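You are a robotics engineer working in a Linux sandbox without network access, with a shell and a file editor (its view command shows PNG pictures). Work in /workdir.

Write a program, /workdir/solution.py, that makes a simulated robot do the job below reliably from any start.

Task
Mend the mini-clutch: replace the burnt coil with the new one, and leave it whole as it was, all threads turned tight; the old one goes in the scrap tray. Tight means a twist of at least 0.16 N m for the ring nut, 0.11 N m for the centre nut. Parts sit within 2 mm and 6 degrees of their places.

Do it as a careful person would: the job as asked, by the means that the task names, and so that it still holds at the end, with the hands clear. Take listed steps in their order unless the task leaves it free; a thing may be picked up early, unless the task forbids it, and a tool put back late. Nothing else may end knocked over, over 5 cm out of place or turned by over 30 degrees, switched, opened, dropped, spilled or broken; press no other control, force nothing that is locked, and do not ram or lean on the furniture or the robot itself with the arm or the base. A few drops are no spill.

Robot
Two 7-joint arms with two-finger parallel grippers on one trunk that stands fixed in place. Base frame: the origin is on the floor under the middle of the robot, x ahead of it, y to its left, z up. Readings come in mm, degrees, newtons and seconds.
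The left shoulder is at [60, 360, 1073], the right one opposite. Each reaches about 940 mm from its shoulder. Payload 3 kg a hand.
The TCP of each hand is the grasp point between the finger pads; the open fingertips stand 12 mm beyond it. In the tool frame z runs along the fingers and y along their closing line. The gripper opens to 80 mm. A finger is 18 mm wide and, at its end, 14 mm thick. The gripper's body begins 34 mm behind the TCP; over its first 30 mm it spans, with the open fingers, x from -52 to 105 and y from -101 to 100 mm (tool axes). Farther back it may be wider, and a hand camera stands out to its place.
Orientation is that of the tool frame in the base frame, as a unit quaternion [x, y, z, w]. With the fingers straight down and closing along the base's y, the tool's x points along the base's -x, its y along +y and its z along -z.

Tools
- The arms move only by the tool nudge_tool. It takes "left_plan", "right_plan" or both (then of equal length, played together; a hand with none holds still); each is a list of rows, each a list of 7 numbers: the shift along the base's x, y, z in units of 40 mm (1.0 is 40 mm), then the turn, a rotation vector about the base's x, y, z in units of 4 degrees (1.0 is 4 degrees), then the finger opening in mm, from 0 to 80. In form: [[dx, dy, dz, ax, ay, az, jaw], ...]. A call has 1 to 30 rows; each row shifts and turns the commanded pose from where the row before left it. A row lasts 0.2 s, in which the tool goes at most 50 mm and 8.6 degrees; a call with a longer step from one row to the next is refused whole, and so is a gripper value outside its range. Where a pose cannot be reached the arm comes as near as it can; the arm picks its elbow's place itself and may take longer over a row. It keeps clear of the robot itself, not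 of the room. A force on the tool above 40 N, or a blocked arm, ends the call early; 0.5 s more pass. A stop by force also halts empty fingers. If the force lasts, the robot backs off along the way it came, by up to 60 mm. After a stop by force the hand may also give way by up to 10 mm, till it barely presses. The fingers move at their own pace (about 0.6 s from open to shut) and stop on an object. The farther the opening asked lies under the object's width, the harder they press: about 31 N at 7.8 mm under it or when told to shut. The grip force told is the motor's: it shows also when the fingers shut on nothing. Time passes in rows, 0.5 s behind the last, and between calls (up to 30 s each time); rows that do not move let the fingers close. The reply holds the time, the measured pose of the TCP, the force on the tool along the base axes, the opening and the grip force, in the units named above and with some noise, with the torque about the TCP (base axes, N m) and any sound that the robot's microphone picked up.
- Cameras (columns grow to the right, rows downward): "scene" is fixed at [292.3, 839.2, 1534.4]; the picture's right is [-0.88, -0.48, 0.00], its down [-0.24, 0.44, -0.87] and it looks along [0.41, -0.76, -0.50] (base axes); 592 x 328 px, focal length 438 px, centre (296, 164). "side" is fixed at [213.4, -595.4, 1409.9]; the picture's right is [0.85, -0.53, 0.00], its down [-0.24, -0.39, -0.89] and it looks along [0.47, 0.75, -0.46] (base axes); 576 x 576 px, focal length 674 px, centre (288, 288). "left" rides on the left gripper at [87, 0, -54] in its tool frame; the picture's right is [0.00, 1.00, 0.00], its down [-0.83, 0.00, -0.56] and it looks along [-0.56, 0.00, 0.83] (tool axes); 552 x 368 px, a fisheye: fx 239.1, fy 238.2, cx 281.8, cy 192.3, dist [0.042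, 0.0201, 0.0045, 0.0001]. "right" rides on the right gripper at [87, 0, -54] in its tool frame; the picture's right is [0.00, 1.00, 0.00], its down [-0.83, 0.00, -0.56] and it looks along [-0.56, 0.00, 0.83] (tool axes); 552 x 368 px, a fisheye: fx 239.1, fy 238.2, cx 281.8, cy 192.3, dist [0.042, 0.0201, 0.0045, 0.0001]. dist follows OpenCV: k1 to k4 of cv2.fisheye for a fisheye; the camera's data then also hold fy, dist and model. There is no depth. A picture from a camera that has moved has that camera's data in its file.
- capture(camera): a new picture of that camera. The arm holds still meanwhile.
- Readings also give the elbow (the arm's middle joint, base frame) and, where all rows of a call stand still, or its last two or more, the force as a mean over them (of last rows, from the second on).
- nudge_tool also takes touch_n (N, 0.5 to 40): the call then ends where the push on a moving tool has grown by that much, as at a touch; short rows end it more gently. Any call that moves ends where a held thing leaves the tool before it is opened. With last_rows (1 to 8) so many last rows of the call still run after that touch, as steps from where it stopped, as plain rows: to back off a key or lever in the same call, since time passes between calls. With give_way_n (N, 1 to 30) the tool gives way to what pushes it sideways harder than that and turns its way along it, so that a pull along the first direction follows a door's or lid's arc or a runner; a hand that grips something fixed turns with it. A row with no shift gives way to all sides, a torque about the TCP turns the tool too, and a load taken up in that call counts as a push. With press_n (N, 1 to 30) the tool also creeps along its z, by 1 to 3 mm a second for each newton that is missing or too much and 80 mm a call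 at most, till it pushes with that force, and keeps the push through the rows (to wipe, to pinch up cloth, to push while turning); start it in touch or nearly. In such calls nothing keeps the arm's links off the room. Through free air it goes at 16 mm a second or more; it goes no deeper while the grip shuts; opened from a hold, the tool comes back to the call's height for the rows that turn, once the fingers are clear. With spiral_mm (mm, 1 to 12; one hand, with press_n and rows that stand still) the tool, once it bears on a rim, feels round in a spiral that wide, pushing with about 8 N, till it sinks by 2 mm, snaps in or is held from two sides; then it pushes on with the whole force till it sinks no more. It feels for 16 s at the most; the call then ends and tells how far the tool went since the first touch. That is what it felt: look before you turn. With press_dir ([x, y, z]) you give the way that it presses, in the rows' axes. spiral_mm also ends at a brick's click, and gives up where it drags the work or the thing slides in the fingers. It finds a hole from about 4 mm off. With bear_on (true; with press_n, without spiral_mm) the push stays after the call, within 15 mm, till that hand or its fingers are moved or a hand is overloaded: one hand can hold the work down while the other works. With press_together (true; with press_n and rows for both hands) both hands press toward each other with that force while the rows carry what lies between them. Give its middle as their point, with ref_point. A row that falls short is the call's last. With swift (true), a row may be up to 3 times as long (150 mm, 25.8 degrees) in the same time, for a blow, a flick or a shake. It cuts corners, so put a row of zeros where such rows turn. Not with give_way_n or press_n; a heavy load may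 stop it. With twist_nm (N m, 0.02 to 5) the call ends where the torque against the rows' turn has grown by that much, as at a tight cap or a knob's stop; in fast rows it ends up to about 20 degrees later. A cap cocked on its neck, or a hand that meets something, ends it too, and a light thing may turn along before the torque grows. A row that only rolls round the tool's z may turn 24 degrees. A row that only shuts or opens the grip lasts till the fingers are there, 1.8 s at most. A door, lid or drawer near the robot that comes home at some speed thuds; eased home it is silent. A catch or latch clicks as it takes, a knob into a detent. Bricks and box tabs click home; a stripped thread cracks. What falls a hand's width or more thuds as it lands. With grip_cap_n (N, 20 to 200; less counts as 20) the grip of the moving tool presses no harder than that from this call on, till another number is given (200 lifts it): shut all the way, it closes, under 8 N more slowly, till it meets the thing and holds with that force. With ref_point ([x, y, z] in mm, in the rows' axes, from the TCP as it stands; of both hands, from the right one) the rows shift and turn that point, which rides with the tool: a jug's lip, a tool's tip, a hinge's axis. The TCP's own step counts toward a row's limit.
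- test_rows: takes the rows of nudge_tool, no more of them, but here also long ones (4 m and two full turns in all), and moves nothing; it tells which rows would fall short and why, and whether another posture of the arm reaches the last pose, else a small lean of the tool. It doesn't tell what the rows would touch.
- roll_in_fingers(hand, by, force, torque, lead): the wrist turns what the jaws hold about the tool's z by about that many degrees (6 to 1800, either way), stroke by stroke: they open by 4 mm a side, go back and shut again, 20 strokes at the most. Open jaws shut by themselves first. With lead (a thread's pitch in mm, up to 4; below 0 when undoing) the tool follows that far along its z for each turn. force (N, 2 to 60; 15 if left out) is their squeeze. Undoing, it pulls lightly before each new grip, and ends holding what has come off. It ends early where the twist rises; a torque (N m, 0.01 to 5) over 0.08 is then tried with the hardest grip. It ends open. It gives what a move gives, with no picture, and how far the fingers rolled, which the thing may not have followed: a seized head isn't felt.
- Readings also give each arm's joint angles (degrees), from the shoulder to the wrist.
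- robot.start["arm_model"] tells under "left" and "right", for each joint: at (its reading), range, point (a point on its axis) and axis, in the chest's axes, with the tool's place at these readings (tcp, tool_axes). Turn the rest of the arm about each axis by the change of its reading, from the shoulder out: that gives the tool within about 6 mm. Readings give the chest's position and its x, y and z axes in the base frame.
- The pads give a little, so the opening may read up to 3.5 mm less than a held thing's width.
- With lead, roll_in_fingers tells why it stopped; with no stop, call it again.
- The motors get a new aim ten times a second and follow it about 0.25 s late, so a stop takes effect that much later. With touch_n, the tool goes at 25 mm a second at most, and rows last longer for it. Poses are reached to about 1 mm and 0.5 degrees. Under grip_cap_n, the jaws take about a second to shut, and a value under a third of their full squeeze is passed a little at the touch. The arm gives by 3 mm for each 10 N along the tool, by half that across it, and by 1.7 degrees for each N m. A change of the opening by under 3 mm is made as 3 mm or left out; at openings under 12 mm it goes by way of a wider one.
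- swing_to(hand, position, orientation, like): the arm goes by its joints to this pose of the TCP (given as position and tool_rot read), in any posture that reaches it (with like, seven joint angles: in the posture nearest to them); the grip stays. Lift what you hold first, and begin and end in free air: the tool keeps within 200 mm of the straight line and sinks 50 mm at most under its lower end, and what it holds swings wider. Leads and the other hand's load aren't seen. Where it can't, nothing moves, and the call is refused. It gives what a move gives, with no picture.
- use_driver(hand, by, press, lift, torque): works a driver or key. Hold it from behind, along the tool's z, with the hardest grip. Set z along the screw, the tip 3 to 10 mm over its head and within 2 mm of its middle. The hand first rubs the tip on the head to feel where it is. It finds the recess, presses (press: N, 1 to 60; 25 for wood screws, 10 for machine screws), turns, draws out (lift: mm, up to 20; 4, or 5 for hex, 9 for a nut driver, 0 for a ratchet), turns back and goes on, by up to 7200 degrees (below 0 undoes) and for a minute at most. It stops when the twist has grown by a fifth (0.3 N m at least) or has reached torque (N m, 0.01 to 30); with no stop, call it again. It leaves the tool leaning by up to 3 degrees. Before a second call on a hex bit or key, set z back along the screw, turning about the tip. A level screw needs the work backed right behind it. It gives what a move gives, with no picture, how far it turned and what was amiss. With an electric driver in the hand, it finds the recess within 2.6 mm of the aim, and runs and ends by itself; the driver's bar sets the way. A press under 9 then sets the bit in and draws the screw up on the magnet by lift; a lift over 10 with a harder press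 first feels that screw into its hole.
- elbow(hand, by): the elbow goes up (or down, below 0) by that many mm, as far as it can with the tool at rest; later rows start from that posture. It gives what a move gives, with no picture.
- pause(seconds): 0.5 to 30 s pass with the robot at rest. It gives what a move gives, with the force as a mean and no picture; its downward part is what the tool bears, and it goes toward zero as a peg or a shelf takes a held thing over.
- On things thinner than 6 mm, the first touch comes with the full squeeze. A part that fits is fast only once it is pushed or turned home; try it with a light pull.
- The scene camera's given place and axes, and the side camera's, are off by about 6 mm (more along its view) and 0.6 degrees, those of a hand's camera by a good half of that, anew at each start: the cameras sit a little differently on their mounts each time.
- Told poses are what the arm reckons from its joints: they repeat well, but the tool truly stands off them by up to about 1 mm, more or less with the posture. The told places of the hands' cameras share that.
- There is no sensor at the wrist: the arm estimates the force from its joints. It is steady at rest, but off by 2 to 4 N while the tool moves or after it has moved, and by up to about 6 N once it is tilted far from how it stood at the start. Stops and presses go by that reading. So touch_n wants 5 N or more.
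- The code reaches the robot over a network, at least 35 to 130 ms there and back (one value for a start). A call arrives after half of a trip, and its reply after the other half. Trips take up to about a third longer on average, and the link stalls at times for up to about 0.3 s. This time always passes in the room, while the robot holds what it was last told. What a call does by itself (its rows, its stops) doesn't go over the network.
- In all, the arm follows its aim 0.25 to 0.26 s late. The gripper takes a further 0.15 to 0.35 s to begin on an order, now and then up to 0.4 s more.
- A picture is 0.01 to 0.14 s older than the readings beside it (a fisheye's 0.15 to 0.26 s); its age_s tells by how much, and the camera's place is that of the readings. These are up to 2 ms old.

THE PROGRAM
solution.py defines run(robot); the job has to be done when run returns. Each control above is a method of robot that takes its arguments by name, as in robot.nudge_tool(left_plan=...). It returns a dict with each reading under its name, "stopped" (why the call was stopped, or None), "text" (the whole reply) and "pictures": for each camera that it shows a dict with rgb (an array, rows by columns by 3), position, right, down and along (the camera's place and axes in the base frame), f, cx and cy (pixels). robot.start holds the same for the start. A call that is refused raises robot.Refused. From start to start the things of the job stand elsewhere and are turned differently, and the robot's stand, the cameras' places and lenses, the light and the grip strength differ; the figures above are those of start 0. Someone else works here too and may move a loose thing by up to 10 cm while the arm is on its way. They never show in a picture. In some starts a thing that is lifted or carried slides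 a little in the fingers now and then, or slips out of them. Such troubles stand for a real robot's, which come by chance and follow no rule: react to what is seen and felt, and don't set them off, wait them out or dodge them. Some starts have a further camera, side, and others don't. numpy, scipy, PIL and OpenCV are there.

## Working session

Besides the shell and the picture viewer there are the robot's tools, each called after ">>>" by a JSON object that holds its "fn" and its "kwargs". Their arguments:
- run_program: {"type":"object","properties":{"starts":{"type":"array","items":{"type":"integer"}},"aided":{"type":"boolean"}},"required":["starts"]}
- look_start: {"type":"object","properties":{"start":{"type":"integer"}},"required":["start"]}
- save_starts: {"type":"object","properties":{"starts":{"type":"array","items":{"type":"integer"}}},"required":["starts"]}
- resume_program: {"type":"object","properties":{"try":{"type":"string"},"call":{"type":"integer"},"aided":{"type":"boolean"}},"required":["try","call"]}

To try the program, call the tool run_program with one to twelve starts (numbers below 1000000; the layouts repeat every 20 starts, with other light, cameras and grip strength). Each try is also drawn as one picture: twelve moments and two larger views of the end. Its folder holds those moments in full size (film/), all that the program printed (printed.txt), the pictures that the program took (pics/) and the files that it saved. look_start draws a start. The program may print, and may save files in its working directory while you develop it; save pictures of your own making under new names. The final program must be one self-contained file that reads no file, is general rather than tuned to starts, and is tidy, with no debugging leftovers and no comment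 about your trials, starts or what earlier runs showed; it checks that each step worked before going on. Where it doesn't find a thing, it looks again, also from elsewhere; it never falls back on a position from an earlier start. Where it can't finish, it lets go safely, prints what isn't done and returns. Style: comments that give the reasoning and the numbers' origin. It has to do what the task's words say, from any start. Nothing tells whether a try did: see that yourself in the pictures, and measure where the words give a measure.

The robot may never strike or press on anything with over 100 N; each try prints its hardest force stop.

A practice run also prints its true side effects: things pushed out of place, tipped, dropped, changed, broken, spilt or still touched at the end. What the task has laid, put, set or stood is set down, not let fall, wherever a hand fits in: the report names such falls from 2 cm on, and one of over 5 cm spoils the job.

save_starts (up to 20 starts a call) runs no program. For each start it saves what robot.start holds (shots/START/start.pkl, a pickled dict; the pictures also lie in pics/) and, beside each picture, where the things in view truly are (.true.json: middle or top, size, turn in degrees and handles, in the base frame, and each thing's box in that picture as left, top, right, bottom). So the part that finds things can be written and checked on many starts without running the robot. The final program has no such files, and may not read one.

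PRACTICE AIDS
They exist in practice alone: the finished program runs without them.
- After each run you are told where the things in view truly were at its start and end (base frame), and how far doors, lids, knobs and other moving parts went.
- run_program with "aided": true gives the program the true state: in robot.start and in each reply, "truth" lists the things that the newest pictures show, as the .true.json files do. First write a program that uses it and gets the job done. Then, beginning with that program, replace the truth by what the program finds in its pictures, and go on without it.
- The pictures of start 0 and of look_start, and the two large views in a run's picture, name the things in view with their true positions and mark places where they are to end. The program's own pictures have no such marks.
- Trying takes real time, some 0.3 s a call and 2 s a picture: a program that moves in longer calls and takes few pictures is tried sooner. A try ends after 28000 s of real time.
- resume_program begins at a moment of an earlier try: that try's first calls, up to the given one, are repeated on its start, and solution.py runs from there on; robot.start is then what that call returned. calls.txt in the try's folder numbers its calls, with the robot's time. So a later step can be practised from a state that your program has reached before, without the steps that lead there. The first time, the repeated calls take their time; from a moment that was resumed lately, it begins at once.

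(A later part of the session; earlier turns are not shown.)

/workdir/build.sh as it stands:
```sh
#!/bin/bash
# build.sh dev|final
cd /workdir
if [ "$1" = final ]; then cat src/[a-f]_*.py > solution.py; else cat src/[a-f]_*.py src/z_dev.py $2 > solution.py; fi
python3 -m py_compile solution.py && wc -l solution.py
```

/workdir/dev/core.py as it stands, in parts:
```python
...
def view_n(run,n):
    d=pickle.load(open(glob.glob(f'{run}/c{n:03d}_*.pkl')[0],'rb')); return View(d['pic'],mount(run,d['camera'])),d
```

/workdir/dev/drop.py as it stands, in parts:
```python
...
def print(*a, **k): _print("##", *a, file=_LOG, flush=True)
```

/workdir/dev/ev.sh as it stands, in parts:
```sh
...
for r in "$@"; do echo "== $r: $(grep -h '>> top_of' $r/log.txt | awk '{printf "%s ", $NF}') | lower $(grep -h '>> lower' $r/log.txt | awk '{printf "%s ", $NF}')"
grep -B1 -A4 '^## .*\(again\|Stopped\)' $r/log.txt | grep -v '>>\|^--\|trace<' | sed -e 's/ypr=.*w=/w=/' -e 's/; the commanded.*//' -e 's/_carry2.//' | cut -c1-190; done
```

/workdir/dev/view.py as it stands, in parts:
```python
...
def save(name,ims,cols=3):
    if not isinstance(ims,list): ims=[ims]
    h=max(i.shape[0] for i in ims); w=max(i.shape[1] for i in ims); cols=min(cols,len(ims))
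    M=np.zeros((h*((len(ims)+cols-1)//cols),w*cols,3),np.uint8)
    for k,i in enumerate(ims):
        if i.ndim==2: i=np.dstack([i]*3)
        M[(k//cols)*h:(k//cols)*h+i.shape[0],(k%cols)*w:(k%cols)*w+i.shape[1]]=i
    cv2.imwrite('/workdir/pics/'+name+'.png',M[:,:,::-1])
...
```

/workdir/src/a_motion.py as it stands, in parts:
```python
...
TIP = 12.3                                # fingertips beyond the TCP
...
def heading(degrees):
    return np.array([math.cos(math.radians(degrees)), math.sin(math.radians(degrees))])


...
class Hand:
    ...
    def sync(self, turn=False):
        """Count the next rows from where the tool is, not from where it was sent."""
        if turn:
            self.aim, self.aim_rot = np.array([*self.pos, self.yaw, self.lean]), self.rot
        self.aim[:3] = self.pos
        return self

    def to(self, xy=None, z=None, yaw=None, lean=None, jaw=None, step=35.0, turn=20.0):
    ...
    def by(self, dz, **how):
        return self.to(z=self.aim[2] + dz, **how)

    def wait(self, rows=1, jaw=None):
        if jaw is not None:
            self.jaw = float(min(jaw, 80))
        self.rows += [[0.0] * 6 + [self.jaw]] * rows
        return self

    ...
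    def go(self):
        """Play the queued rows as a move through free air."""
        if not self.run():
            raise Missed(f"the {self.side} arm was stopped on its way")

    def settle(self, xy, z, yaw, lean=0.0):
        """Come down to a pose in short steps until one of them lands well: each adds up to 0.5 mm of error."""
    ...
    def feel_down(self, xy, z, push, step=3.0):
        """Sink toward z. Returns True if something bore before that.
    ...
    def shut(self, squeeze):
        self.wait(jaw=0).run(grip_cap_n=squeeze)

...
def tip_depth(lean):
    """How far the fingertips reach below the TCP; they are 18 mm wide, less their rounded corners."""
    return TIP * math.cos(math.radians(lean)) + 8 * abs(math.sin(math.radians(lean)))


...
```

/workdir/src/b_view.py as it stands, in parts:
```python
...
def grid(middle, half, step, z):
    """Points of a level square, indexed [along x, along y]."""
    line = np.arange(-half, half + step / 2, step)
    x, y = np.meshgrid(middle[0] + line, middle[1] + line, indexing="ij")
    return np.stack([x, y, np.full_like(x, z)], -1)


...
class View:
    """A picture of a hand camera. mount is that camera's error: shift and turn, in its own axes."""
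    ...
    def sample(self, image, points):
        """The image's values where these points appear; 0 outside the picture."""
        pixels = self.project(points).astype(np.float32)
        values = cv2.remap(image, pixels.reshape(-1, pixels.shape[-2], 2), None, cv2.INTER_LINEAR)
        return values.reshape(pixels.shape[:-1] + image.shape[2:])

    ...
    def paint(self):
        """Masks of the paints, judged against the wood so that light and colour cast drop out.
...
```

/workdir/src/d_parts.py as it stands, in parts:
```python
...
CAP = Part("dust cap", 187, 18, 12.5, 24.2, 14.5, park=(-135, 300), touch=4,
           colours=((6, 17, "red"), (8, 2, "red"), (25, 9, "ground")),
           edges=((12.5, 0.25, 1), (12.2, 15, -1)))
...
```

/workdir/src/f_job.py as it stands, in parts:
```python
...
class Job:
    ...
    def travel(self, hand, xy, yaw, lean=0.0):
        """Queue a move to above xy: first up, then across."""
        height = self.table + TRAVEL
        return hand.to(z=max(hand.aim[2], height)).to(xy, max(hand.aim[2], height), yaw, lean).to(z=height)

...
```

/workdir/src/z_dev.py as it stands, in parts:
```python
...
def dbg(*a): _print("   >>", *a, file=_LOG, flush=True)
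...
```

>>> {"fn": "run_program", "kwargs": {"starts": [54,55,56,57,58,59,60,61,62,63,64,65], "aided": true}}

```text
start 54: the program ran to its end; ended at 917 s after 471 calls; force stops 0; side effects: none; picture: runs/038_start54/film.png
truly, at the start (base frame, mm): new coil middle [768.0, -94.0, 852.0], turned -70.0 degrees; six-rib pulley middle [720.0, 90.0, 992.0], turned -90.0 degrees; clutch plate middle [720.0, 90.0, 1013.0], turned -90.0 degrees; dust cap middle [720.0, 90.0, 1036.0], turned -90.0 degrees; burnt coil middle [705.0, 90.0, 982.0], turned -90.0 degrees; scrap top [615.0, -140.0, 844.0], turned -90.0 degrees; scrap tray middle [615.0, -140.0, 855.0], turned -90.0 degrees
truly, at the end (base frame, mm): new coil middle [706.0, 90.0, 982.0], turned -90.0 degrees; six-rib pulley middle [720.0, 90.0, 992.0], turned -90.0 degrees; clutch plate middle [720.0, 90.0, 1013.0], turned -90.0 degrees; dust cap middle [720.0, 90.0, 1036.0], turned -91.0 degrees; burnt coil middle [618.0, -131.0, 856.0], turned -100.0 degrees; scrap top [615.0, -140.0, 844.0], turned -90.0 degrees; scrap tray middle [615.0, -140.0, 855.0], turned -90.0 degrees
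truly, parts that move: spare ring pliers grip turns from 0 (shut) to 9 (open) degrees: -0 at the start, -0 to -0 on the way, -0 at the end
The clutch is whole again with the new coil, and the burnt one is in the tray.

start 55: the program ran to its end; ended at 947 s after 488 calls; force stops 1, the hardest at 40 N; side effects: none; picture: runs/038_start55/film.png
truly, at the start (base frame, mm): new coil middle [784.0, -188.0, 852.0], turned -112.0 degrees; six-rib pulley middle [720.0, 40.0, 992.0], turned -90.0 degrees; clutch plate middle [720.0, 40.0, 1013.0], turned -90.0 degrees; dust cap middle [720.0, 40.0, 1036.0], turned -90.0 degrees; burnt coil middle [705.0, 40.0, 982.0], turned -90.0 degrees; scrap top [615.0, -190.0, 844.0], turned -90.0 degrees; leaflet middle [927.0, 149.0, 973.0], turned -92.0 degrees; scrap tray middle [615.0, -190.0, 855.0], turned -90.0 degrees
truly, at the end (base frame, mm): new coil middle [705.0, 40.0, 982.0], turned -90.0 degrees; six-rib pulley middle [720.0, 40.0, 992.0], turned -90.0 degrees; clutch plate middle [720.0, 40.0, 1013.0], turned -91.0 degrees; dust cap middle [720.0, 40.0, 1036.0], turned -109.0 degrees; burnt coil middle [617.0, -180.0, 856.0], turned -100.0 degrees; scrap top [615.0, -190.0, 844.0], turned -90.0 degrees; scrap tray middle [615.0, -190.0, 855.0], turned -90.0 degrees
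truly, parts that move: spare ring pliers grip turns from 0 (shut) to 9 (open) degrees: -0 at the start, -0 to -0 on the way, -0 at the end
the clutch plate slipped out of the fingers; trying again
The clutch is whole again with the new coil, and the burnt one is in the tray.

start 56: the program ran to its end; ended at 923 s after 482 calls; force stops 0; side effects: none; picture: runs/038_start56/film.png
truly, at the start (base frame, mm): new coil middle [772.0, -149.0, 852.0], turned -113.0 degrees; six-rib pulley middle [720.0, 90.0, 992.0], turned -90.0 degrees; clutch plate middle [720.0, 90.0, 1013.0], turned -90.0 degrees; dust cap middle [720.0, 90.0, 1036.0], turned -90.0 degrees; burnt coil middle [705.0, 90.0, 982.0], turned -90.0 degrees; scrap top [615.0, -140.0, 844.0], turned -90.0 degrees
truly, at the end (base frame, mm): new coil middle [706.0, 90.0, 982.0], turned -89.0 degrees; six-rib pulley middle [720.0, 90.0, 992.0], turned -90.0 degrees; clutch plate middle [720.0, 90.0, 1013.0], turned -90.0 degrees; dust cap middle [720.0, 90.0, 1036.0], turned -80.0 degrees; burnt coil middle [618.0, -131.0, 856.0], turned -100.0 degrees; scrap top [615.0, -140.0, 844.0], turned -90.0 degrees; scrap tray middle [615.0, -140.0, 855.0], turned -90.0 degrees
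truly, parts that move: spare ring pliers grip turns from 0 (shut) to 9 (open) degrees: -0 at the start, -0 to -0 on the way, -0 at the end
the dust cap slipped out of the fingers; trying again
The clutch is whole again with the new coil, and the burnt one is in the tray.

start 57: the program ran to its end; ended at 1878 s after 1252 calls; force stops 0; side effects: none; picture: runs/038_start57/film.png
truly, at the start (base frame, mm): new coil middle [766.0, -151.0, 852.0], turned -91.0 degrees; six-rib pulley middle [720.0, 90.0, 992.0], turned -90.0 degrees; clutch plate middle [720.0, 90.0, 1013.0], turned -90.0 degrees; dust cap middle [720.0, 90.0, 1036.0], turned -90.0 degrees; burnt coil middle [705.0, 90.0, 982.0], turned -90.0 degrees; scrap top [615.0, -140.0, 844.0], turned -90.0 degrees
truly, at the end (base frame, mm): new coil middle [705.0, 90.0, 982.0], turned -90.0 degrees; six-rib pulley middle [720.0, 90.0, 992.0], turned -90.0 degrees; clutch plate middle [720.0, 90.0, 1013.0], turned -91.0 degrees; centre nut middle [720.0, 90.0, 1031.0], turned 154.0 degrees; dust cap middle [582.0, 391.0, 849.0], turned -76.0 degrees; burnt coil middle [619.0, -130.0, 856.0], turned -100.0 degrees; scrap top [615.0, -140.0, 844.0], turned -90.0 degrees; scrap tray middle [615.0, -140.0, 855.0], turned -90.0 degrees
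truly, parts that move: spare ring pliers grip turns from 0 (shut) to 9 (open) degrees: -0 at the start, -0 to -0 on the way, -0 at the end
the clutch plate slipped out of the fingers; trying again
the clutch plate slipped out of the fingers; trying again
the clutch plate has been moved; trying again
the dust cap slipped out of the fingers; trying again
the dust cap does not go down; trying again
the dust cap does not go down; trying again
the dust cap does not go down; trying again
the dust cap does not go down; trying again
the dust cap does not go down; trying again
Stopped: six tries with the dust cap have failed.
Not done: fit the dust cap; clear the left hand.

start 58: the program ran to its end; ended at 986 s after 519 calls; force stops 2, the hardest at 40 N; side effects: none; picture: runs/038_start58/film.png
truly, at the start (base frame, mm): new coil middle [783.0, 33.0, 852.0], turned -84.0 degrees; six-rib pulley middle [720.0, 190.0, 992.0], turned -90.0 degrees; clutch plate middle [720.0, 190.0, 1013.0], turned -90.0 degrees; dust cap middle [720.0, 190.0, 1036.0], turned -90.0 degrees; burnt coil middle [705.0, 190.0, 982.0], turned -90.0 degrees; scrap top [615.0, -40.0, 844.0], turned -90.0 degrees
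truly, at the end (base frame, mm): new coil middle [705.0, 190.0, 982.0], turned -89.0 degrees; six-rib pulley middle [720.0, 190.0, 992.0], turned -83.0 degrees; clutch plate middle [720.0, 190.0, 1013.0], turned -90.0 degrees; dust cap middle [720.0, 190.0, 1036.0], turned -90.0 degrees; burnt coil middle [618.0, -31.0, 856.0], turned -100.0 degrees; scrap top [615.0, -40.0, 844.0], turned -90.0 degrees; scrap tray middle [615.0, -40.0, 855.0], turned -90.0 degrees
truly, parts that move: spare ring pliers grip turns from 0 (shut) to 9 (open) degrees: -0 at the start, -0 to -0 on the way, -0 at the end
the pulley slipped out of the fingers; trying again
the left arm was stopped on its way; trying again
the pulley slipped out of the fingers; trying again
the pulley slipped out of the fingers; trying again
The clutch is whole again with the new coil, and the burnt one is in the tray.

start 59: the program ran to its end; ended at 935 s after 457 calls; force stops 0; side effects: none; picture: runs/038_start59/film.png
truly, at the start (base frame, mm): new coil middle [759.0, -140.0, 852.0], turned -83.0 degrees; six-rib pulley middle [720.0, 90.0, 992.0], turned -90.0 degrees; clutch plate middle [720.0, 90.0, 1013.0], turned -90.0 degrees; dust cap middle [720.0, 90.0, 1036.0], turned -90.0 degrees; burnt coil middle [705.0, 90.0, 982.0], turned -90.0 degrees; scrap top [615.0, -140.0, 844.0], turned -90.0 degrees; scrap tray middle [615.0, -140.0, 855.0], turned -90.0 degrees
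truly, at the end (base frame, mm): new coil middle [705.0, 90.0, 982.0], turned -90.0 degrees; six-rib pulley middle [720.0, 90.0, 992.0], turned -90.0 degrees; clutch plate middle [720.0, 90.0, 1013.0], turned -91.0 degrees; dust cap middle [720.0, 90.0, 1036.0], turned -90.0 degrees; burnt coil middle [617.0, -131.0, 856.0], turned -100.0 degrees; scrap top [615.0, -140.0, 844.0], turned -90.0 degrees; scrap tray middle [615.0, -140.0, 855.0], turned -90.0 degrees
truly, parts that move: spare ring pliers grip turns from 0 (shut) to 9 (open) degrees: -0 at the start, -0 to -0 on the way, -0 at the end
The clutch is whole again with the new coil, and the burnt one is in the tray.

start 60: the program ran to its end; ended at 931 s after 464 calls; force stops 0; side effects: none; picture: runs/038_start60/film.png
truly, at the start (base frame, mm): new coil middle [782.0, -76.0, 852.0], turned -108.0 degrees; six-rib pulley middle [720.0, 140.0, 992.0], turned -90.0 degrees; clutch plate middle [720.0, 140.0, 1013.0], turned -90.0 degrees; dust cap middle [720.0, 140.0, 1036.0], turned -90.0 degrees; burnt coil middle [705.0, 140.0, 982.0], turned -90.0 degrees; scrap top [615.0, -90.0, 844.0], turned -90.0 degrees; scrap tray middle [615.0, -90.0, 855.0], turned -90.0 degrees
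truly, at the end (base frame, mm): new coil middle [706.0, 140.0, 982.0], turned -89.0 degrees; six-rib pulley middle [720.0, 140.0, 992.0], turned -90.0 degrees; clutch plate middle [720.0, 140.0, 1013.0], turned -91.0 degrees; dust cap middle [720.0, 140.0, 1036.0], turned -90.0 degrees; burnt coil middle [619.0, -81.0, 856.0], turned -100.0 degrees; scrap top [615.0, -90.0, 844.0], turned -90.0 degrees; scrap tray middle [615.0, -90.0, 855.0], turned -90.0 degrees
truly, parts that move: spare ring pliers grip turns from 0 (shut) to 9 (open) degrees: -0 at the start, -0 to -0 on the way, -0 at the end
The clutch is whole again with the new coil, and the burnt one is in the tray.

start 61: the program ran to its end; ended at 385 s after 173 calls; force stops 0; side effects: none; picture: runs/038_start61/film.png
truly, at the start (base frame, mm): new coil middle [791.0, -103.0, 852.0], turned -96.0 degrees; six-rib pulley middle [720.0, 90.0, 992.0], turned -90.0 degrees; clutch plate middle [720.0, 90.0, 1013.0], turned -90.0 degrees; dust cap middle [720.0, 90.0, 1036.0], turned -90.0 degrees; burnt coil middle [705.0, 90.0, 982.0], turned -90.0 degrees; scrap top [615.0, -140.0, 844.0], turned -90.0 degrees; scrap tray middle [615.0, -140.0, 855.0], turned -90.0 degrees
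truly, at the end (base frame, mm): new coil middle [791.0, -103.0, 852.0], turned -96.0 degrees; six-rib pulley middle [720.0, 90.0, 992.0], turned -90.0 degrees; gap shim middle [599.0, 124.0, 844.0], turned -98.0 degrees; clutch plate middle [680.0, 396.0, 853.0], turned -90.0 degrees; ring nut middle [720.0, 90.0, 1013.0], turned -90.0 degrees; centre nut middle [581.0, 322.0, 845.0], turned 120.0 degrees; dust cap middle [585.0, 391.0, 849.0], turned -90.0 degrees; burnt coil middle [705.0, 90.0, 982.0], turned -90.0 degrees; scrap top [615.0, -140.0, 844.0], turned -90.0 degrees; scrap tray middle [615.0, -140.0, 855.0], turned -90.0 degrees; leaflet middle [929.0, 194.0, 973.0], turned -81.0 degrees
truly, parts that move: spare ring pliers grip turns from 0 (shut) to 9 (open) degrees: -0 at the start, -0 to -0 on the way, -0 at the end
the gap shim slipped out of the fingers; trying again
something is in the way above the gap shim; trying again
something is in the way above the gap shim; trying again
something is in the way above the gap shim; trying again
something is in the way above the gap shim; trying again
something is in the way above the gap shim; trying again
Stopped: six tries with the gap shim have failed.
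Not done: take off the gap shim; take off the ring nut; take off the pulley; clear the left hand; find the scrap tray; find the new coil; put the burnt coil in the scrap tray; fit the new coil; clear the right hand; fit the pulley; fit the ring nut; fit the gap shim; fit the clutch plate; fit the centre nut; fit the dust cap; clear the left hand.

start 62: the program ran to its end; ended at 921 s after 473 calls; force stops 0; side effects: none; picture: runs/038_start62/film.png
truly, at the start (base frame, mm): new coil middle [783.0, -143.0, 852.0], turned -87.0 degrees; six-rib pulley middle [720.0, 90.0, 992.0], turned -90.0 degrees; clutch plate middle [720.0, 90.0, 1013.0], turned -90.0 degrees; dust cap middle [720.0, 90.0, 1036.0], turned -90.0 degrees; burnt coil middle [705.0, 90.0, 982.0], turned -90.0 degrees; scrap top [615.0, -140.0, 844.0], turned -90.0 degrees
truly, at the end (base frame, mm): new coil middle [706.0, 90.0, 982.0], turned -89.0 degrees; six-rib pulley middle [720.0, 90.0, 992.0], turned -90.0 degrees; clutch plate middle [720.0, 90.0, 1013.0], turned -91.0 degrees; dust cap middle [720.0, 90.0, 1036.0], turned -90.0 degrees; burnt coil middle [618.0, -131.0, 856.0], turned -100.0 degrees; scrap top [615.0, -140.0, 844.0], turned -90.0 degrees; scrap tray middle [615.0, -140.0, 855.0], turned -90.0 degrees
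truly, parts that move: spare ring pliers grip turns from 0 (shut) to 9 (open) degrees: -0 at the start, -0 to -0 on the way, -0 at the end
The clutch is whole again with the new coil, and the burnt one is in the tray.

start 63: the program ran to its end; ended at 961 s after 507 calls; force stops 0; side effects: none; picture: runs/038_start63/film.png
truly, at the start (base frame, mm): new coil middle [767.0, -63.0, 852.0], turned -81.0 degrees; six-rib pulley middle [720.0, 90.0, 992.0], turned -90.0 degrees; clutch plate middle [720.0, 90.0, 1013.0], turned -90.0 degrees; dust cap middle [720.0, 90.0, 1036.0], turned -90.0 degrees; burnt coil middle [705.0, 90.0, 982.0], turned -90.0 degrees; scrap top [615.0, -140.0, 844.0], turned -90.0 degrees
truly, at the end (base frame, mm): new coil middle [706.0, 90.0, 982.0], turned -90.0 degrees; six-rib pulley middle [720.0, 90.0, 992.0], turned -90.0 degrees; clutch plate middle [720.0, 90.0, 1013.0], turned -90.0 degrees; dust cap middle [720.0, 90.0, 1036.0], turned -90.0 degrees; burnt coil middle [618.0, -131.0, 856.0], turned -100.0 degrees; scrap top [615.0, -140.0, 844.0], turned -90.0 degrees; scrap tray middle [615.0, -140.0, 855.0], turned -90.0 degrees
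truly, parts that move: spare ring pliers grip turns from 0 (shut) to 9 (open) degrees: -0 at the start, -0 to -0 on the way, -0 at the end
the centre nut slipped out of the fingers; trying again
The clutch is whole again with the new coil, and the burnt one is in the tray.

start 64: the program ran to its end; ended at 910 s after 469 calls; force stops 0; side effects: none; picture: runs/038_start64/film.png
truly, at the start (base frame, mm): new coil middle [770.0, -92.0, 852.0], turned -101.0 degrees; six-rib pulley middle [720.0, 90.0, 992.0], turned -90.0 degrees; clutch plate middle [720.0, 90.0, 1013.0], turned -90.0 degrees; dust cap middle [720.0, 90.0, 1036.0], turned -90.0 degrees; burnt coil middle [705.0, 90.0, 982.0], turned -90.0 degrees; scrap top [615.0, -140.0, 844.0], turned -90.0 degrees; scrap tray middle [615.0, -140.0, 855.0], turned -90.0 degrees
truly, at the end (base frame, mm): new coil middle [706.0, 90.0, 982.0], turned -89.0 degrees; six-rib pulley middle [720.0, 90.0, 992.0], turned -90.0 degrees; clutch plate middle [720.0, 90.0, 1013.0], turned -91.0 degrees; dust cap middle [720.0, 90.0, 1036.0], turned -90.0 degrees; burnt coil middle [618.0, -131.0, 856.0], turned -99.0 degrees; scrap top [615.0, -140.0, 844.0], turned -90.0 degrees; scrap tray middle [615.0, -140.0, 855.0], turned -90.0 degrees
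truly, parts that move: spare ring pliers grip turns from 0 (shut) to 9 (open) degrees: -0 at the start, -0 to -0 on the way, -0 at the end
The clutch is whole again with the new coil, and the burnt one is in the tray.

start 65: the program ran to its end; ended at 487 s after 235 calls; force stops 5, the hardest at 48 N; side effects: none; picture: runs/038_start65/film.png
truly, at the start (base frame, mm): new coil middle [773.0, -73.0, 852.0], turned -88.0 degrees; six-rib pulley middle [720.0, 90.0, 992.0], turned -90.0 degrees; clutch plate middle [720.0, 90.0, 1013.0], turned -90.0 degrees; dust cap middle [720.0, 90.0, 1036.0], turned -90.0 degrees; burnt coil middle [705.0, 90.0, 982.0], turned -90.0 degrees; scrap top [615.0, -140.0, 844.0], turned -90.0 degrees
truly, at the end (base frame, mm): new coil middle [773.0, -73.0, 852.0], turned -88.0 degrees; six-rib pulley middle [720.0, 90.0, 992.0], turned -94.0 degrees; gap shim middle [595.0, 155.0, 857.0], turned -88.0 degrees; clutch plate middle [678.0, 399.0, 853.0], turned -90.0 degrees; ring nut middle [633.0, 253.0, 845.0], turned 126.0 degrees; centre nut middle [578.0, 318.0, 845.0], turned 120.0 degrees; dust cap middle [583.0, 389.0, 849.0], turned -90.0 degrees; burnt coil middle [705.0, 90.0, 982.0], turned -90.0 degrees; scrap top [615.0, -140.0, 844.0], turned -90.0 degrees; leaflet middle [968.0, 26.0, 973.0], turned -83.0 degrees; scrap tray middle [615.0, -140.0, 855.0], turned -90.0 degrees
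truly, parts that move: spare ring pliers grip turns from 0 (shut) to 9 (open) degrees: -0 at the start, -0 to -0 on the way, -0 at the end
the pulley slipped out of the fingers; trying again
the left arm was stopped on its way; trying again
the left arm was stopped on its way; trying again
the left arm was stopped on its way; trying again
the left arm was stopped on its way; trying again
the left arm was stopped on its way; trying again
Stopped: six tries with the pulley have failed.
Not done: take off the pulley; clear the left hand; find the scrap tray; find the new coil; put the burnt coil in the scrap tray; fit the new coil; clear the right hand; fit the pulley; fit the ring nut; fit the gap shim; fit the clutch plate; fit the centre nut; fit the dust cap; clear the left hand.
```

```bash
cd /workdir; for s in 55 56 57 58 61 63 65; do r=runs/038_start$s; echo "== $s"; grep -B1 -A6 '^## .*slipped' $r/log.txt | grep 'left the tool\|capture' | sed -e 's/ypr=.*w=/w=/' -e 's/; the commanded.*//' -e 's/_carry2.//' -e 's/(left hand): the held thing left the tool//' | cut -c1-190; done
```

```text
== 55
135 t=271.3 settle<lower clutchplate l n=20 d=[ -40.1  307.8 -171. ] jaw=0  p=[684.4, 308.9, 913.6] w=26.8 g=0.1 stopped in row 16 
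138 capture left take_off-trace-search-look_around_clutchplate [('clutch plate', [693.0, 247.0, 853.0], -90.0, 0)]
== 56
455 t=878.7 settle<lower dustcap l n=19 d=[ 132.9 -298.8  161. ] jaw=0  p=[639.1, 270.9, 907.7] w=0.0 g=27.3 stopped in row 5 
458 capture left trace-search-look_around_dustcap [('dust cap', [615.0, 323.0, 849.0], -79.0, 0)]
== 57
129 t=268.1 settle<lower clutchplate l n=20 d=[ -40.8  305.8 -171. ] jaw=0  p=[692.0, 294.0, 958.2] w=0.0 g=29.9 stopped in row 13 
132 capture left take_off-trace-search-look_around_clutchplate [('clutch plate', [689.0, 272.0, 853.0], -94.0, 0)]
145 t=289.7 settle<lower clutchplate l n=7 d=[ -8.6 124.2  -9. ] jaw=0  p=[680.2, 396.1, 906.9] w=19.9 g=0.1 stopped in row 7 
148 capture left take_off-trace-search-look_around_clutchplate [('clutch plate', [678.0, 396.0, 853.0], -79.0, 0)]
490 t=959.4 settle<lower dustcap l n=19 d=[ 135.2 -301.5  161. ] jaw=0  p=[638.9, 271.5, 928.8] w=0.0 g=29.9 stopped in row 5 
493 capture left trace-search-look_around_dustcap []
== 58
205 t=432.2 pick_from_shaft<pulley l n=10 d=[ 0.  0. 77.] jaw=0  p=[721.0, 189.7, 1066.8] w=40.6 g=0.2 stopped in row 7 
208 capture left take_off-trace-search-look_around_pulley [('six-rib pulley', [720.0, 190.0, 992.0], -89.0, 0)]
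225 t=462.3 settle<lower pulley l n=15 d=[  14.1  198.5 -171. ] jaw=0  p=[735.4, 386.5, 1018.0] w=0.0 g=26.2 stopped in row 11 
228 capture left take_off-trace-search-look_around_pulley [('six-rib pulley', [732.0, 356.0, 856.0], -83.0, 0)]
312 t=596.5 settle<lower pulley l n=14 d=[ -13.7 -198.   161. ] jaw=0  p=[731.8, 355.7, 1063.8] w=0.0 g=26.4 stopped in row 6 
315 capture left trace-search-look_around_pulley [('six-rib pulley', [723.0, 346.0, 856.0], -106.0, 0)]
== 61
153 t=314.6 feel_down<lower gapshim l n=6 d=[  0.1  -0.2 -11.9] jaw=0 {'touch_n': 5} p=[595.0, 155.0, 864.0] w=30.3 g=0.0 stopped in row 6 
156 capture left take_off-trace-search-look_around_gapshim [('gap shim', [599.0, 124.0, 844.0], -98.0, 9)]
== 63
112 t=229.7 settle<lower centrenut l n=2 d=[ 0.6 -0.8 -2.1] jaw=0  p=[579.4, 320.1, 896.1] w=5.0 g=0.2 stopped in row 2 
115 capture left take_off-trace-search-look_around_centrenut [('centre nut', [580.0, 320.0, 845.0], 120.0, 0)]
== 65
216 t=454.5 pick_from_shaft<pulley l n=10 d=[ 0.  0. 77.] jaw=0  p=[719.2, 89.4, 1054.7] w=17.7 g=0.1 stopped in row 6 
219 capture left take_off-trace-search-look_around_pulley [('six-rib pulley', [720.0, 90.0, 992.0], -90.0, 0)]
221 capture left take_off-trace-search-look_around_pulley [('six-rib pulley', [720.0, 90.0, 992.0], -90.0, 0)]
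```

```bash
cd /workdir; echo 65; grep -A24 -m1 '^## .*slipped' runs/038_start65/log.txt | sed -e 's/; the commanded.*//' -e 's/_carry2.//' | cut -c1-250; echo 58;  grep -A22 -m1 '^## .*slipped' runs/038_start58/log.txt | sed -e 's/; the commanded.*//' -e 's/_carry2.//' | cut -c1-250 | grep -v fit_edges; echo 55; grep -B3 -A1 -m1 'stops so far' runs/038_start55/log.txt | cut -c1-250
```

```text
65
## the pulley slipped out of the fingers; trying again
217 t=456.5 trace<pulley l n=4 d=[0. 0. 0.] jaw=65  p=[719.2, 89.3, 1054.9] ypr=[ 0.2 -0.1  0.1] F=[0.0, -0.9, -0.5] T=-0.02 w=64.4 g=0.0  
218 t=458.4 look_around<search pulley l n=6 d=[ 0.   0.  47.8] jaw=65  p=[719.7, 89.6, 1102.5] ypr=[ 0.2 -0.1  0.1] F=[-0.1, -0.8, -0.4] T=0.06 w=64.4 g=0.1  
219 capture left take_off-trace-search-look_around_pulley [('six-rib pulley', [720.0, 90.0, 992.0], -90.0, 0)]
   >> find_part pulley None
220 t=460.4 look_around<search pulley l n=6 d=[ 0. 90.  0.] jaw=65  p=[719.1, 179.5, 1102.8] ypr=[ 0.1 -0.1 -0. ] F=[0.0, -1.1, 0.3] T=0.02 w=64.4 g=0.0  
221 capture left take_off-trace-search-look_around_pulley [('six-rib pulley', [720.0, 90.0, 992.0], -90.0, 0)]
   >> fit_edges [874.45 172.4 ] 0.11
   >> find_part pulley None
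222 t=462.6 look_around<search pulley l n=7 d=[-70. -90.   0.] jaw=65  p=[648.9, 89.0, 1102.5] ypr=[ 0.1 -0.1 -0. ] F=[0.1, 0.7, 0.6] T=0.12 w=64.4 g=0.0  
223 capture left take_off-trace-search-look_around_pulley [('six-rib pulley', [720.0, 90.0, 992.0], -90.0, 0)]
   >> fit_edges [774.2 -60.9] 0.51
   >> find_part pulley [774.2 -60.9]
   >> best_yaw pulley [-15.    25.31]
224 t=465.2 pick_from_table<pulley l n=9 d=[ 125.  -150.3    0. ] jaw=65  p=[731.5, -10.6, 1101.6] ypr=[-9.9  0.   0.2] F=[0.8, -0.8, 0.7] T=0.01 w=64.4 g=0.0  ['left hand out of reach, approached as far as the arm can: row 6 (row 6: the arm is stret
225 t=467.1 look_closely<pick_from_table pulley l n=7 d=[   0.     0.  -186.7] jaw=65  p=[732.3, -14.5, 975.8] ypr=[-10.1  -0.3   0.7] F=[0.2, -2.3, 1.5] T=-0.1 w=64.4 g=0.1 stopped in row 6 (left hand): the force on the tool passed its limit at 40 N
## the left arm was stopped on its way; trying again
   >> best_yaw pulley [-15.    25.31]
226 t=469.2 pick_from_table<pulley l n=9 d=[ 41.9 -46.4 126.7] jaw=65  p=[732.1, -14.0, 1102.9] ypr=[-10.1  -0.4  -0.4] F=[0.4, -0.5, 0.5] T=0.08 w=64.4 g=0.0  ['left hand out of reach, approached as far as the arm can: row 6 (row 6: the arm is stret
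227 t=471.2 look_closely<pick_from_table pulley l n=7 d=[   0.     0.  -186.7] jaw=65  p=[734.8, -14.3, 969.4] ypr=[-10.1  -1.1   2.9] F=[-0.1, -1.2, 1.5] T=0.08 w=64.4 g=0.0 stopped in row 7 (left hand): the force on the tool passed its limit at 48 
## the left arm was stopped on its way; trying again
   >> best_yaw pulley [-15.    25.31]
228 t=473.4 pick_from_table<pulley l n=9 d=[ 39.4 -46.6 133.1] jaw=65  p=[736.2, -15.6, 1103.0] ypr=[-10.1  -1.4  -1.3] F=[0.1, 0.0, 1.0] T=-0.02 w=64.4 g=0.1  ['left hand out of reach, approached as far as the arm can: row 6 (row 6: the arm is stret
229 t=475.4 look_closely<pick_from_table pulley l n=7 d=[   0.     0.  -186.7] jaw=65  p=[735.9, -16.3, 974.9] ypr=[-10.1  -1.2  -0.9] F=[0.4, -0.2, 3.0] T=0.0 w=64.4 g=0.0 stopped in row 6 (left hand): the force on the tool passed its limit at 43 N 
## the left arm was stopped on its way; trying again
58
## the pulley slipped out of the fingers; trying again
206 t=434.1 trace<pulley l n=4 d=[0. 0. 0.] jaw=65  p=[721.0, 189.6, 1066.7] ypr=[-0.1  0.1 -0. ] F=[-0.1, -1.0, -0.9] T=-0.21 w=65.1 g=0.0  
207 t=435.7 look_around<search pulley l n=5 d=[ 0.   0.  35.9] jaw=65  p=[720.9, 189.4, 1102.6] ypr=[-0.1  0.1 -0. ] F=[0.3, 0.4, 0.4] T=-0.07 w=65.1 g=0.1  
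208 capture left take_off-trace-search-look_around_pulley [('six-rib pulley', [720.0, 190.0, 992.0], -89.0, 0)]
   >> find_part pulley None
209 t=437.6 look_around<search pulley l n=6 d=[ 0. 90.  0.] jaw=65  p=[720.9, 279.9, 1103.1] ypr=[-0.1  0.   0. ] F=[0.5, -0.7, -0.4] T=-0.16 w=65.1 g=0.0  
210 capture left take_off-trace-search-look_around_pulley [('six-rib pulley', [720.0, 190.0, 992.0], -89.0, 0)]
   >> find_part pulley None
211 t=439.7 look_around<search pulley l n=7 d=[-70. -90.   0.] jaw=65  p=[650.5, 189.8, 1102.8] ypr=[-0.1  0.1  0.1] F=[0.6, 1.3, 0.2] T=-0.03 w=65.1 g=0.1  
212 capture left take_off-trace-search-look_around_pulley [('six-rib pulley', [720.0, 190.0, 992.0], -89.0, 0)]
   >> find_part pulley [785.95  40.6 ]
   >> best_yaw pulley [ 0.   17.64]
213 t=442.3 pick_from_table<pulley l n=9 d=[ 135.  -149.1    0. ] jaw=65  p=[766.9, 61.6, 1102.2] ypr=[-0.1 -0.  -0.1] F=[-0.1, -0.2, 0.0] T=-0.06 w=65.1 g=0.2  ['left hand out of reach, approached as far as the arm can: row 7 (row 7: the arm is stre
214 t=444.5 look_closely<pick_from_table pulley l n=7 d=[   0.    -0.  -186.7] jaw=65  p=[766.5, 56.5, 918.1] ypr=[-1.4  0.6  1.4] F=[6.4, -11.8, 1.3] T=-0.56 w=65.1 g=0.1  
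215 capture left take_off-pick_from_table-look_closely_pulley [('six-rib pulley', [720.0, 190.0, 992.0], -85.0, 2), ('two-groove pulley', [1089.0, -190.0, 859.0], 0.0, 0)]
   >> find_part pulley None
216 t=445.6 look_around<search pulley l n=9 d=[  0.    0.  186.7] jaw=65  p=[764.9, 55.9, 936.7] ypr=[-2.2  1.3  0.3] F=[0.6, -0.8, -0.4] T=-0.16 w=65.1 g=0.0 stopped in row 3 (left hand): the force on the tool passed its limit at 40 N (the readings 
## the left arm was stopped on its way; trying again
217 t=447.5 settle<grasp pulley l n=19 d=[-44.5 133.8  92.3] jaw=65  p=[764.6, 55.8, 1091.6] ypr=[-2.   1.  -0.4] F=[-0.9, 0.1, -1.1] T=-0.05 w=65.1 g=0.0  ['left hand out of reach, approached as far as the arm can: row 6 (row 6: the arm is stretched
218 t=450.5 settle<grasp pulley l n=12 d=[-44.2 133.9 -64.1] jaw=65  p=[720.2, 190.1, 1027.8] ypr=[-2.   1.  -0.2] F=[0.6, -0.7, 0.9] T=0.02 w=65.1 g=0.1  ['stops so far: 1, the hardest at 40 N']
55
411 t=793.5 release<fit clutchplate l n=1 d=[0. 0. 0.] jaw=72  p=[720.4, 39.7, 1025.7] ypr=[-0.1  0.1  0.1] F=[1.4, -1.3, -0.3] T=-0.03 w=71.8 g=0.1  
412 t=796.0 top_of<fit clutchplate l n=6 d=[-0.7  0.4 23.3] jaw=42  p=[720.1, 40.7, 1048.6] ypr=[-0.1 -0.2 -0.3] F=[1.9, -0.1, -1.4] T=0.1 w=41.8 g=0.1  
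413 t=798.1 feel_down<top_of clutchplate l n=8 d=[  0.   0. -16.] jaw=42 {'touch_n': 6} p=[719.4, 40.5, 1039.2] ypr=[-0.1 -0.1 -0.2] F=[1.9, 0.0, 0.8] T=0.19 w=41.8 g=0.0 TOUCH 
414 t=799.3 feel_down<top_of clutchplate l n=5 d=[ 0.3 -0.4 -6.3] jaw=42 {'touch_n': 6} p=[720.1, 40.1, 1038.8] ypr=[-0.  -0.2  0.2] F=[1.7, -0.2, 0.8] T=0.02 w=41.8 g=0.2 stopped in row 3 (left hand): the force on the tool passed its limit at 40 N (
415 t=802.7 press<top_of clutchplate l n=14 d=[0. 0. 0.] jaw=42 {'press_n': 8} p=[720.2, 40.2, 1038.8] ypr=[-0.1 -0.3  0.1] F=[0.6, 0.5, 8.4] T=0.02 w=41.8 g=0.1  ['stops so far: 1, the hardest at 40 N']
```

```bash
cd /workdir; grep -A40 '^## the dust cap slipped' runs/038_start57/log.txt | sed -e 's/; the commanded.*//' -e 's/_carry2.//' | grep 'capture\|>>\|feel\|shut' | cut -c1-200 | head -24; echo; grep -A16 -m1 '^## .*slipped' runs/038_start61/log.txt | sed -e 's/; the commanded.*//' -e 's/_carry2.//' | cut -c1-230
cat > /tmp/m.py <<'E'
exec(open('/workdir/dev/core.py').read())
ims=[]
for run,ns in (('runs/038_start57',(493,496,498)),('runs/038_start61',(156,)),('runs/038_start65',(219,223))):
    for n in ns:
        try: v,d=view_n(run,n)
        except Exception as e: print(run,n,e); continue
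        ims.append(v.rgb.astype(np.uint8))
save('f',ims,3)
E
python3 /tmp/m.py
```

```text
493 capture left trace-search-look_around_dustcap []
   >> fit_edges [678.5 301.3] 0.71
   >> find_part dust cap [678.5 301.3]
   >> best_yaw dust cap [ 0.   32.28]
496 capture left pick_from_table-look_closely_dustcap []
   >> fit_edges [679.85 301.4 ] 0.58
   >> find_part dust cap [679.85 301.4 ]
498 capture left pick_from_table-look_closely_dustcap []
   >> fit_edges [680.2 301.2] 0.57
   >> find_part dust cap [680.2 301.2]
501 t=973.6 feel_down<grasp dustcap l n=8 d=[  0.    0.2 -22.4] jaw=38 {'touch_n': 7} p=[681.0, 301.7, 855.6] ypr=[-0.   0.2 -0.1] F=[0.7, -0.2, 1.2] T=0.12 w=38.0 g=0.1  
502 t=975.0 shut<clasp dustcap l n=2 d=[-0.3  0.1 -0.6] jaw=0 {'grip_cap_n': 200} p=[681.0, 301.9, 854.7] ypr=[-0.   0.2 -0.1] F=[0.6, -0.3, 1.4] T=0.07 w=23.9 g=38.7  
   >> grasp dust cap ahead -0.25 w 23.9
509 t=986.3 feel_down<lower dustcap l n=13 d=[ -0.7  -0.2 -25.2] jaw=0 {'touch_n': 5} p=[720.0, 89.7, 1056.6] ypr=[0. 0. 0.] F=[1.4, 0.0, 1.2] T=0.0 w=23.9 g=39.2 TOUCH 
510 t=987.6 feel_down<lower dustcap l n=10 d=[  0.1   0.5 -19.3] jaw=0 {'touch_n': 5} p=[720.0, 89.8, 1056.6] ypr=[0. 0. 0.] F=[1.3, -0.3, 0.9] T=0.16 w=23.9 g=39.7 TOUCH 
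514 t=992.4 feel_down<lower dustcap l n=12 d=[  0.1  -0.  -23.1] jaw=0 {'touch_n': 5} p=[719.0, 90.1, 1056.8] ypr=[0. 0. 0.] F=[3.0, -0.6, -0.1] T=0.15 w=23.9 g=38.6 TOUCH 
515 t=993.7 feel_down<lower dustcap l n=10 d=[  0.1   0.1 -19.5] jaw=0 {'touch_n': 5} p=[719.0, 90.1, 1056.8] ypr=[0. 0. 0.] F=[2.8, -1.1, -0.3] T=0.06 w=23.9 g=39.2 TOUCH 
522 t=1001.4 feel_down<lower dustcap l n=11 d=[  0.1  -0.1 -21.6] jaw=0 {'touch_n': 5} p=[721.2, 90.3, 1056.9] ypr=[0. 0. 0.] F=[2.0, -0.3, 0.3] T=-0.1 w=23.9 g=39.4 TOUCH 

## the gap shim slipped out of the fingers; trying again
154 t=316.2 trace<gapshim l n=4 d=[0. 0. 0.] jaw=48  p=[594.6, 154.9, 864.0] ypr=[-0.1 -0.1 -0.1] F=[1.1, -0.8, 1.6] T=-0.08 w=47.6 g=0.0  
155 t=319.0 look_around<search gapshim l n=11 d=[  0.    0.  238.4] jaw=48  p=[594.5, 155.2, 1102.8] ypr=[-0.1 -0.1 -0.1] F=[0.1, 0.8, 0.9] T=-0.17 w=47.6 g=0.0  
156 capture left take_off-trace-search-look_around_gapshim [('gap shim', [599.0, 124.0, 844.0], -98.0, 9)]
   >> fit_edges [485.25  80.5 ] 0.32
   >> fit_edges [485.8 140. ] 0.31
   >> fit_edges [485.8  301.25] 0.3
   >> fit_edges [485.55  14.35] 0.31
   >> fit_edges [485.85  42.55] 0.32
   >> fit_edges [485.7 275.1] 0.3
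   >> find_part gap shim None
   >> fit_edges [599.3  121.95] 0.51
   >> find_part gap shim [599.3  121.95]
   >> best_yaw gap shim [-45.    -6.15]
157 t=321.6 pick_from_table<gapshim l n=9 d=[  4.3 -33.    0. ] jaw=48  p=[599.1, 121.6, 1102.9] ypr=[-45.2   0.2  -0.1] F=[0.9, -1.1, 0.6] T=-0.03 w=47.6 g=0.0  
158 t=328.1 feel_down<pick_from_table gapshim l n=30 d=[   0.     0.  -148.4] jaw=48 {'touch_n': 8} p=[599.1, 121.9, 955.8] ypr=[-45.    0.2  -0.1] F=[-0.7, -1.8, 1.8] T=0.0 w=47.6 g=0.1  
159 t=331.5 feel_down<pick_from_table gapshim l n=14 d=[  0.    0.  -69.3] jaw=48 {'touch_n': 8} p=[598.9, 121.9, 887.1] ypr=[-45.    0.2  -0.1] F=[-0.5, 0.4, 2.8] T=0.04 w=47.6 g=0.0  
```

View /workdir/pics/f.png

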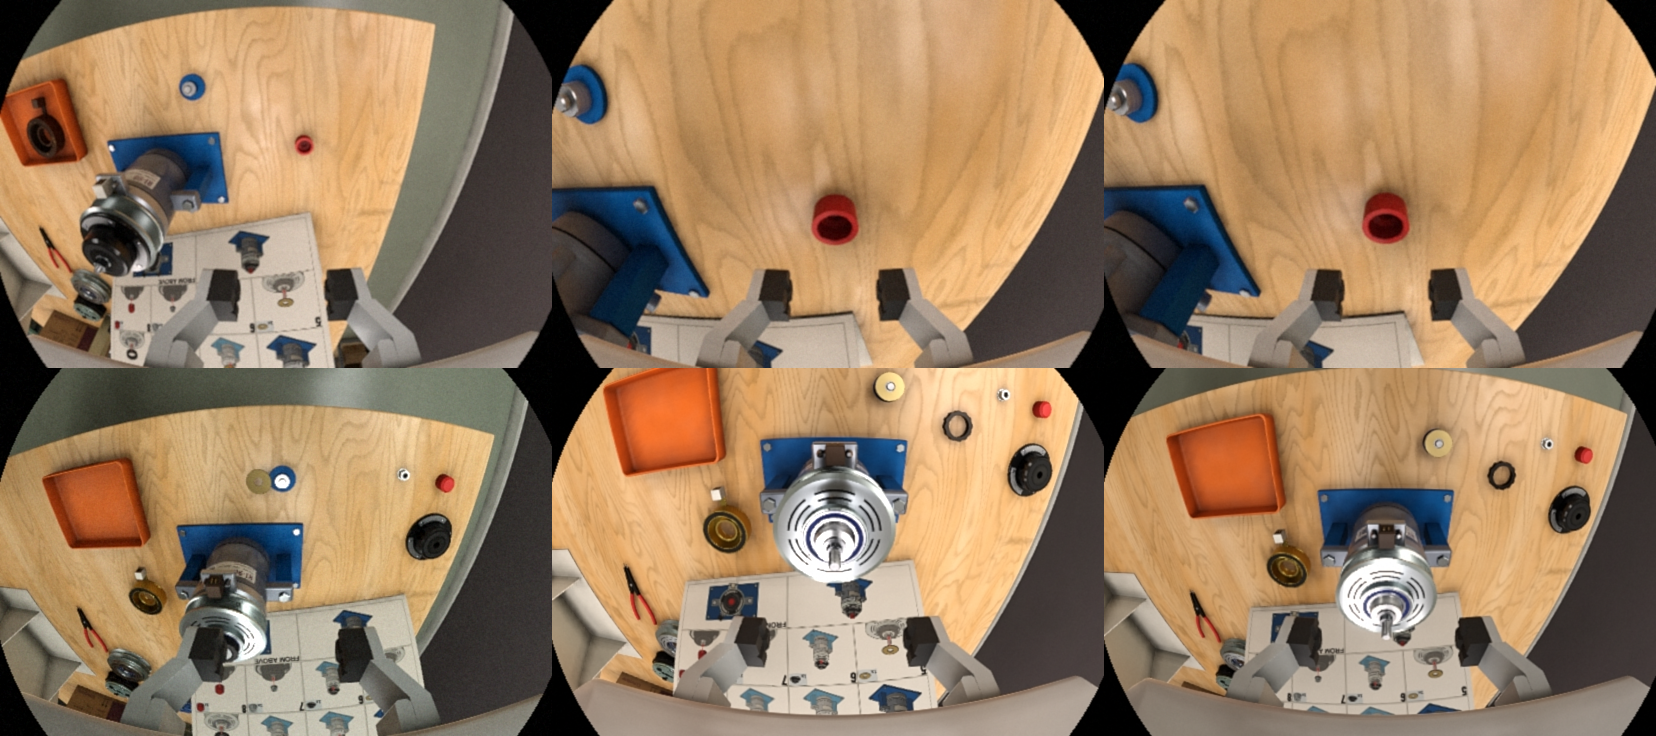

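```bash
cd /workdir; ls runs/038_start54/state_*; grep -n 'CARRY' runs/038_start54/log.txt | head -4; grep -B2 -m1 'CARRY clutch' runs/038_start54/log.txt | cut -c1-120; grep -h 'out of reach' runs/036*/log.txt runs/038_start{54,55,56,59,60,62,63,64}/log.txt | sed -e 's/ypr.*\[.\(left\|right\) hand out of reach/ OOR/' | cut -c1-220 | head
cat > dev/tipx.py <<'E'

def _true(job, part):
    for t in job.robot.last_truth:
        if t["name"] == part.name: return t
def _tipx(job, part):
    hand = job.left
    xy = job.lying[part]
    for k in range(5):
        def shot():
            hand.wait().go(); r = job.robot.capture(camera="left"); job.robot.last_truth = r.get("truth", [])
            return View(r["pictures"]["left"], hand.mount)
        job.travel(hand, xy, 0); v = shot()
        found = None
        mask = v.sample(v.paint["red" if part is CAP else "grey"], grid(xy, 45, 1, job.table + 6)) > 0.5
        if not mask.any(): dbg("TIP lost"); return
        xy = grid(xy, 45, 1, 0)[mask][:, :2].mean(0)
        t = _true(job, part)
        for yaw in (-100, 50, 0):
            hand.to(xy, job.table + part.height + TIP + 30, yaw, 0); v = shot()
            t = _true(job, part) or t
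        dbg("TIP", part.name, k, xy, t and (t["centre"], t["tilt"], t["yaw"], t["size"]))
        if k == 4: return
        if t: xy = np.array(t["centre"][:2])
        low, high = -27, 47
        z = job.table + tip_depth(low) + 1.5
        mid = part.radius if k % 2 else part.height / 2
        aim = xy + (z - job.table - mid) * math.tan(math.radians(low)) * heading(0)
        hand.to(aim, z + 35, 0, low, jaw=2 * part.radius + 14).go()
        hand.settle(aim, z + 25, 0, low)
        bore = hand.feel_down(aim, z, 7)
        hand.shut(30); w = hand.width
        hand.by(20, step=8).to(lean=high).go()
        hand.feel_down(aim, job.table + tip_depth(high) - 3, 6)
        dbg("TIP bore", bore, "w", w, hand.width, "z", hand.pos[2] - job.table)
        hand.sync().wait(jaw=2 * part.radius + 14).wait(2).by(50, step=15).to(lean=0).go()
        xy = aim
_park = Job.park
def _park2(self, hand, part):
    _park(self, hand, part)
    _tipx(self, part)
Job.park = _park2
_place = Job.place_for
Job.place_for = lambda self, part: self.axis + ([-120, 290] if part is CAP else [-120, 200])
_steps = Job.steps
Job.steps = lambda self: _steps(self)[:6]
E
./build.sh dev dev/tipx.py
```

```text
runs/038_start54/state_064_wrapped_dustcap.pk
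runs/038_start54/state_082_wrapped_centrenut.pk
runs/038_start54/state_126_wrapped_clutchplate.pk
runs/038_start54/state_141_wrapped_gapshim.pk
runs/038_start54/state_160_wrapped_ringnut.pk
runs/038_start54/state_202_wrapped_pulley.pk
runs/038_start54/state_226_scrap_burntcoil.pk
runs/038_start54/state_244_fit_newcoil.pk
runs/038_start54/state_271_fit_pulley.pk
runs/038_start54/state_294_fit_ringnut.pk
runs/038_start54/state_348_fit_gapshim.pk
runs/038_start54/state_371_fit_clutchplate.pk
runs/038_start54/state_399_fit_centrenut.pk
runs/038_start54/state_446_fit_dustcap.pk
76:   >> CARRY dust cap
100:   >> CARRY centre nut
150:   >> CARRY clutch plate
171:   >> CARRY gap shim
125 t=251.7 take_off clutchplate l n=16 d=[142.1  74.8 209.7] jaw=26  p=[722.7, 397.0, 1102.5] ypr=[0.1 0.1 0. ] F=[-0.2
126 capture left take_off_clutchplate [('clutch plate', [720.0, 90.0, 1013.0], -90.0, 0)]
   >> CARRY clutch plate
1225 solution.py
```

>>> {"fn": "run_program", "kwargs": {"starts": [54,60], "aided": true}}

```text
start 54: the program ran to its end; ended at 618 s after 373 calls; force stops 0; side effects: none; picture: runs/039_start54/film.png
truly, at the start (base frame, mm): new coil middle [768.0, -94.0, 852.0], turned -70.0 degrees; six-rib pulley middle [720.0, 90.0, 992.0], turned -90.0 degrees; clutch plate middle [720.0, 90.0, 1013.0], turned -90.0 degrees; dust cap middle [720.0, 90.0, 1036.0], turned -90.0 degrees; burnt coil middle [705.0, 90.0, 982.0], turned -90.0 degrees; scrap top [615.0, -140.0, 844.0], turned -90.0 degrees; scrap tray middle [615.0, -140.0, 855.0], turned -90.0 degrees
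truly, at the end (base frame, mm): new coil middle [768.0, -94.0, 852.0], turned -70.0 degrees; six-rib pulley middle [720.0, 90.0, 992.0], turned -90.0 degrees; clutch plate middle [720.0, 90.0, 1013.0], turned -90.0 degrees; centre nut middle [552.0, 289.0, 845.0], turned 150.0 degrees; dust cap middle [599.0, 388.0, 849.0], turned -49.0 degrees; burnt coil middle [705.0, 90.0, 982.0], turned -90.0 degrees; scrap top [615.0, -140.0, 844.0], turned -90.0 degrees; scrap tray middle [615.0, -140.0, 855.0], turned -90.0 degrees; leaflet middle [936.0, 197.0, 973.0], turned -83.0 degrees
truly, parts that move: spare ring pliers grip turns from 0 (shut) to 9 (open) degrees: -0 at the start, -0 to -0 on the way, -0 at the end
the left arm was stopped on its way; trying again
the dust cap has been moved; trying again
The clutch is whole again with the new coil, and the burnt one is in the tray.

start 60: the program ran to its end; ended at 507 s after 289 calls; force stops 0; side effects: none; picture: runs/039_start60/film.png
truly, at the start (base frame, mm): new coil middle [782.0, -76.0, 852.0], turned -108.0 degrees; six-rib pulley middle [720.0, 140.0, 992.0], turned -90.0 degrees; clutch plate middle [720.0, 140.0, 1013.0], turned -90.0 degrees; dust cap middle [720.0, 140.0, 1036.0], turned -90.0 degrees; burnt coil middle [705.0, 140.0, 982.0], turned -90.0 degrees; scrap top [615.0, -90.0, 844.0], turned -90.0 degrees; scrap tray middle [615.0, -90.0, 855.0], turned -90.0 degrees
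truly, at the end (base frame, mm): new coil middle [782.0, -76.0, 852.0], turned -108.0 degrees; six-rib pulley middle [720.0, 140.0, 992.0], turned -90.0 degrees; clutch plate middle [720.0, 140.0, 1013.0], turned -90.0 degrees; centre nut middle [559.0, 417.0, 845.0], turned 137.0 degrees; dust cap middle [634.0, 423.0, 849.0], turned -79.0 degrees; burnt coil middle [705.0, 140.0, 982.0], turned -90.0 degrees; scrap top [615.0, -90.0, 844.0], turned -90.0 degrees; scrap tray middle [615.0, -90.0, 855.0], turned -90.0 degrees; leaflet middle [929.0, 282.0, 973.0], turned -99.0 degrees
truly, parts that move: spare ring pliers grip turns from 0 (shut) to 9 (open) degrees: -0 at the start, -0 to -0 on the way, -0 at the end
The clutch is whole again with the new coil, and the burnt one is in the tray.
```

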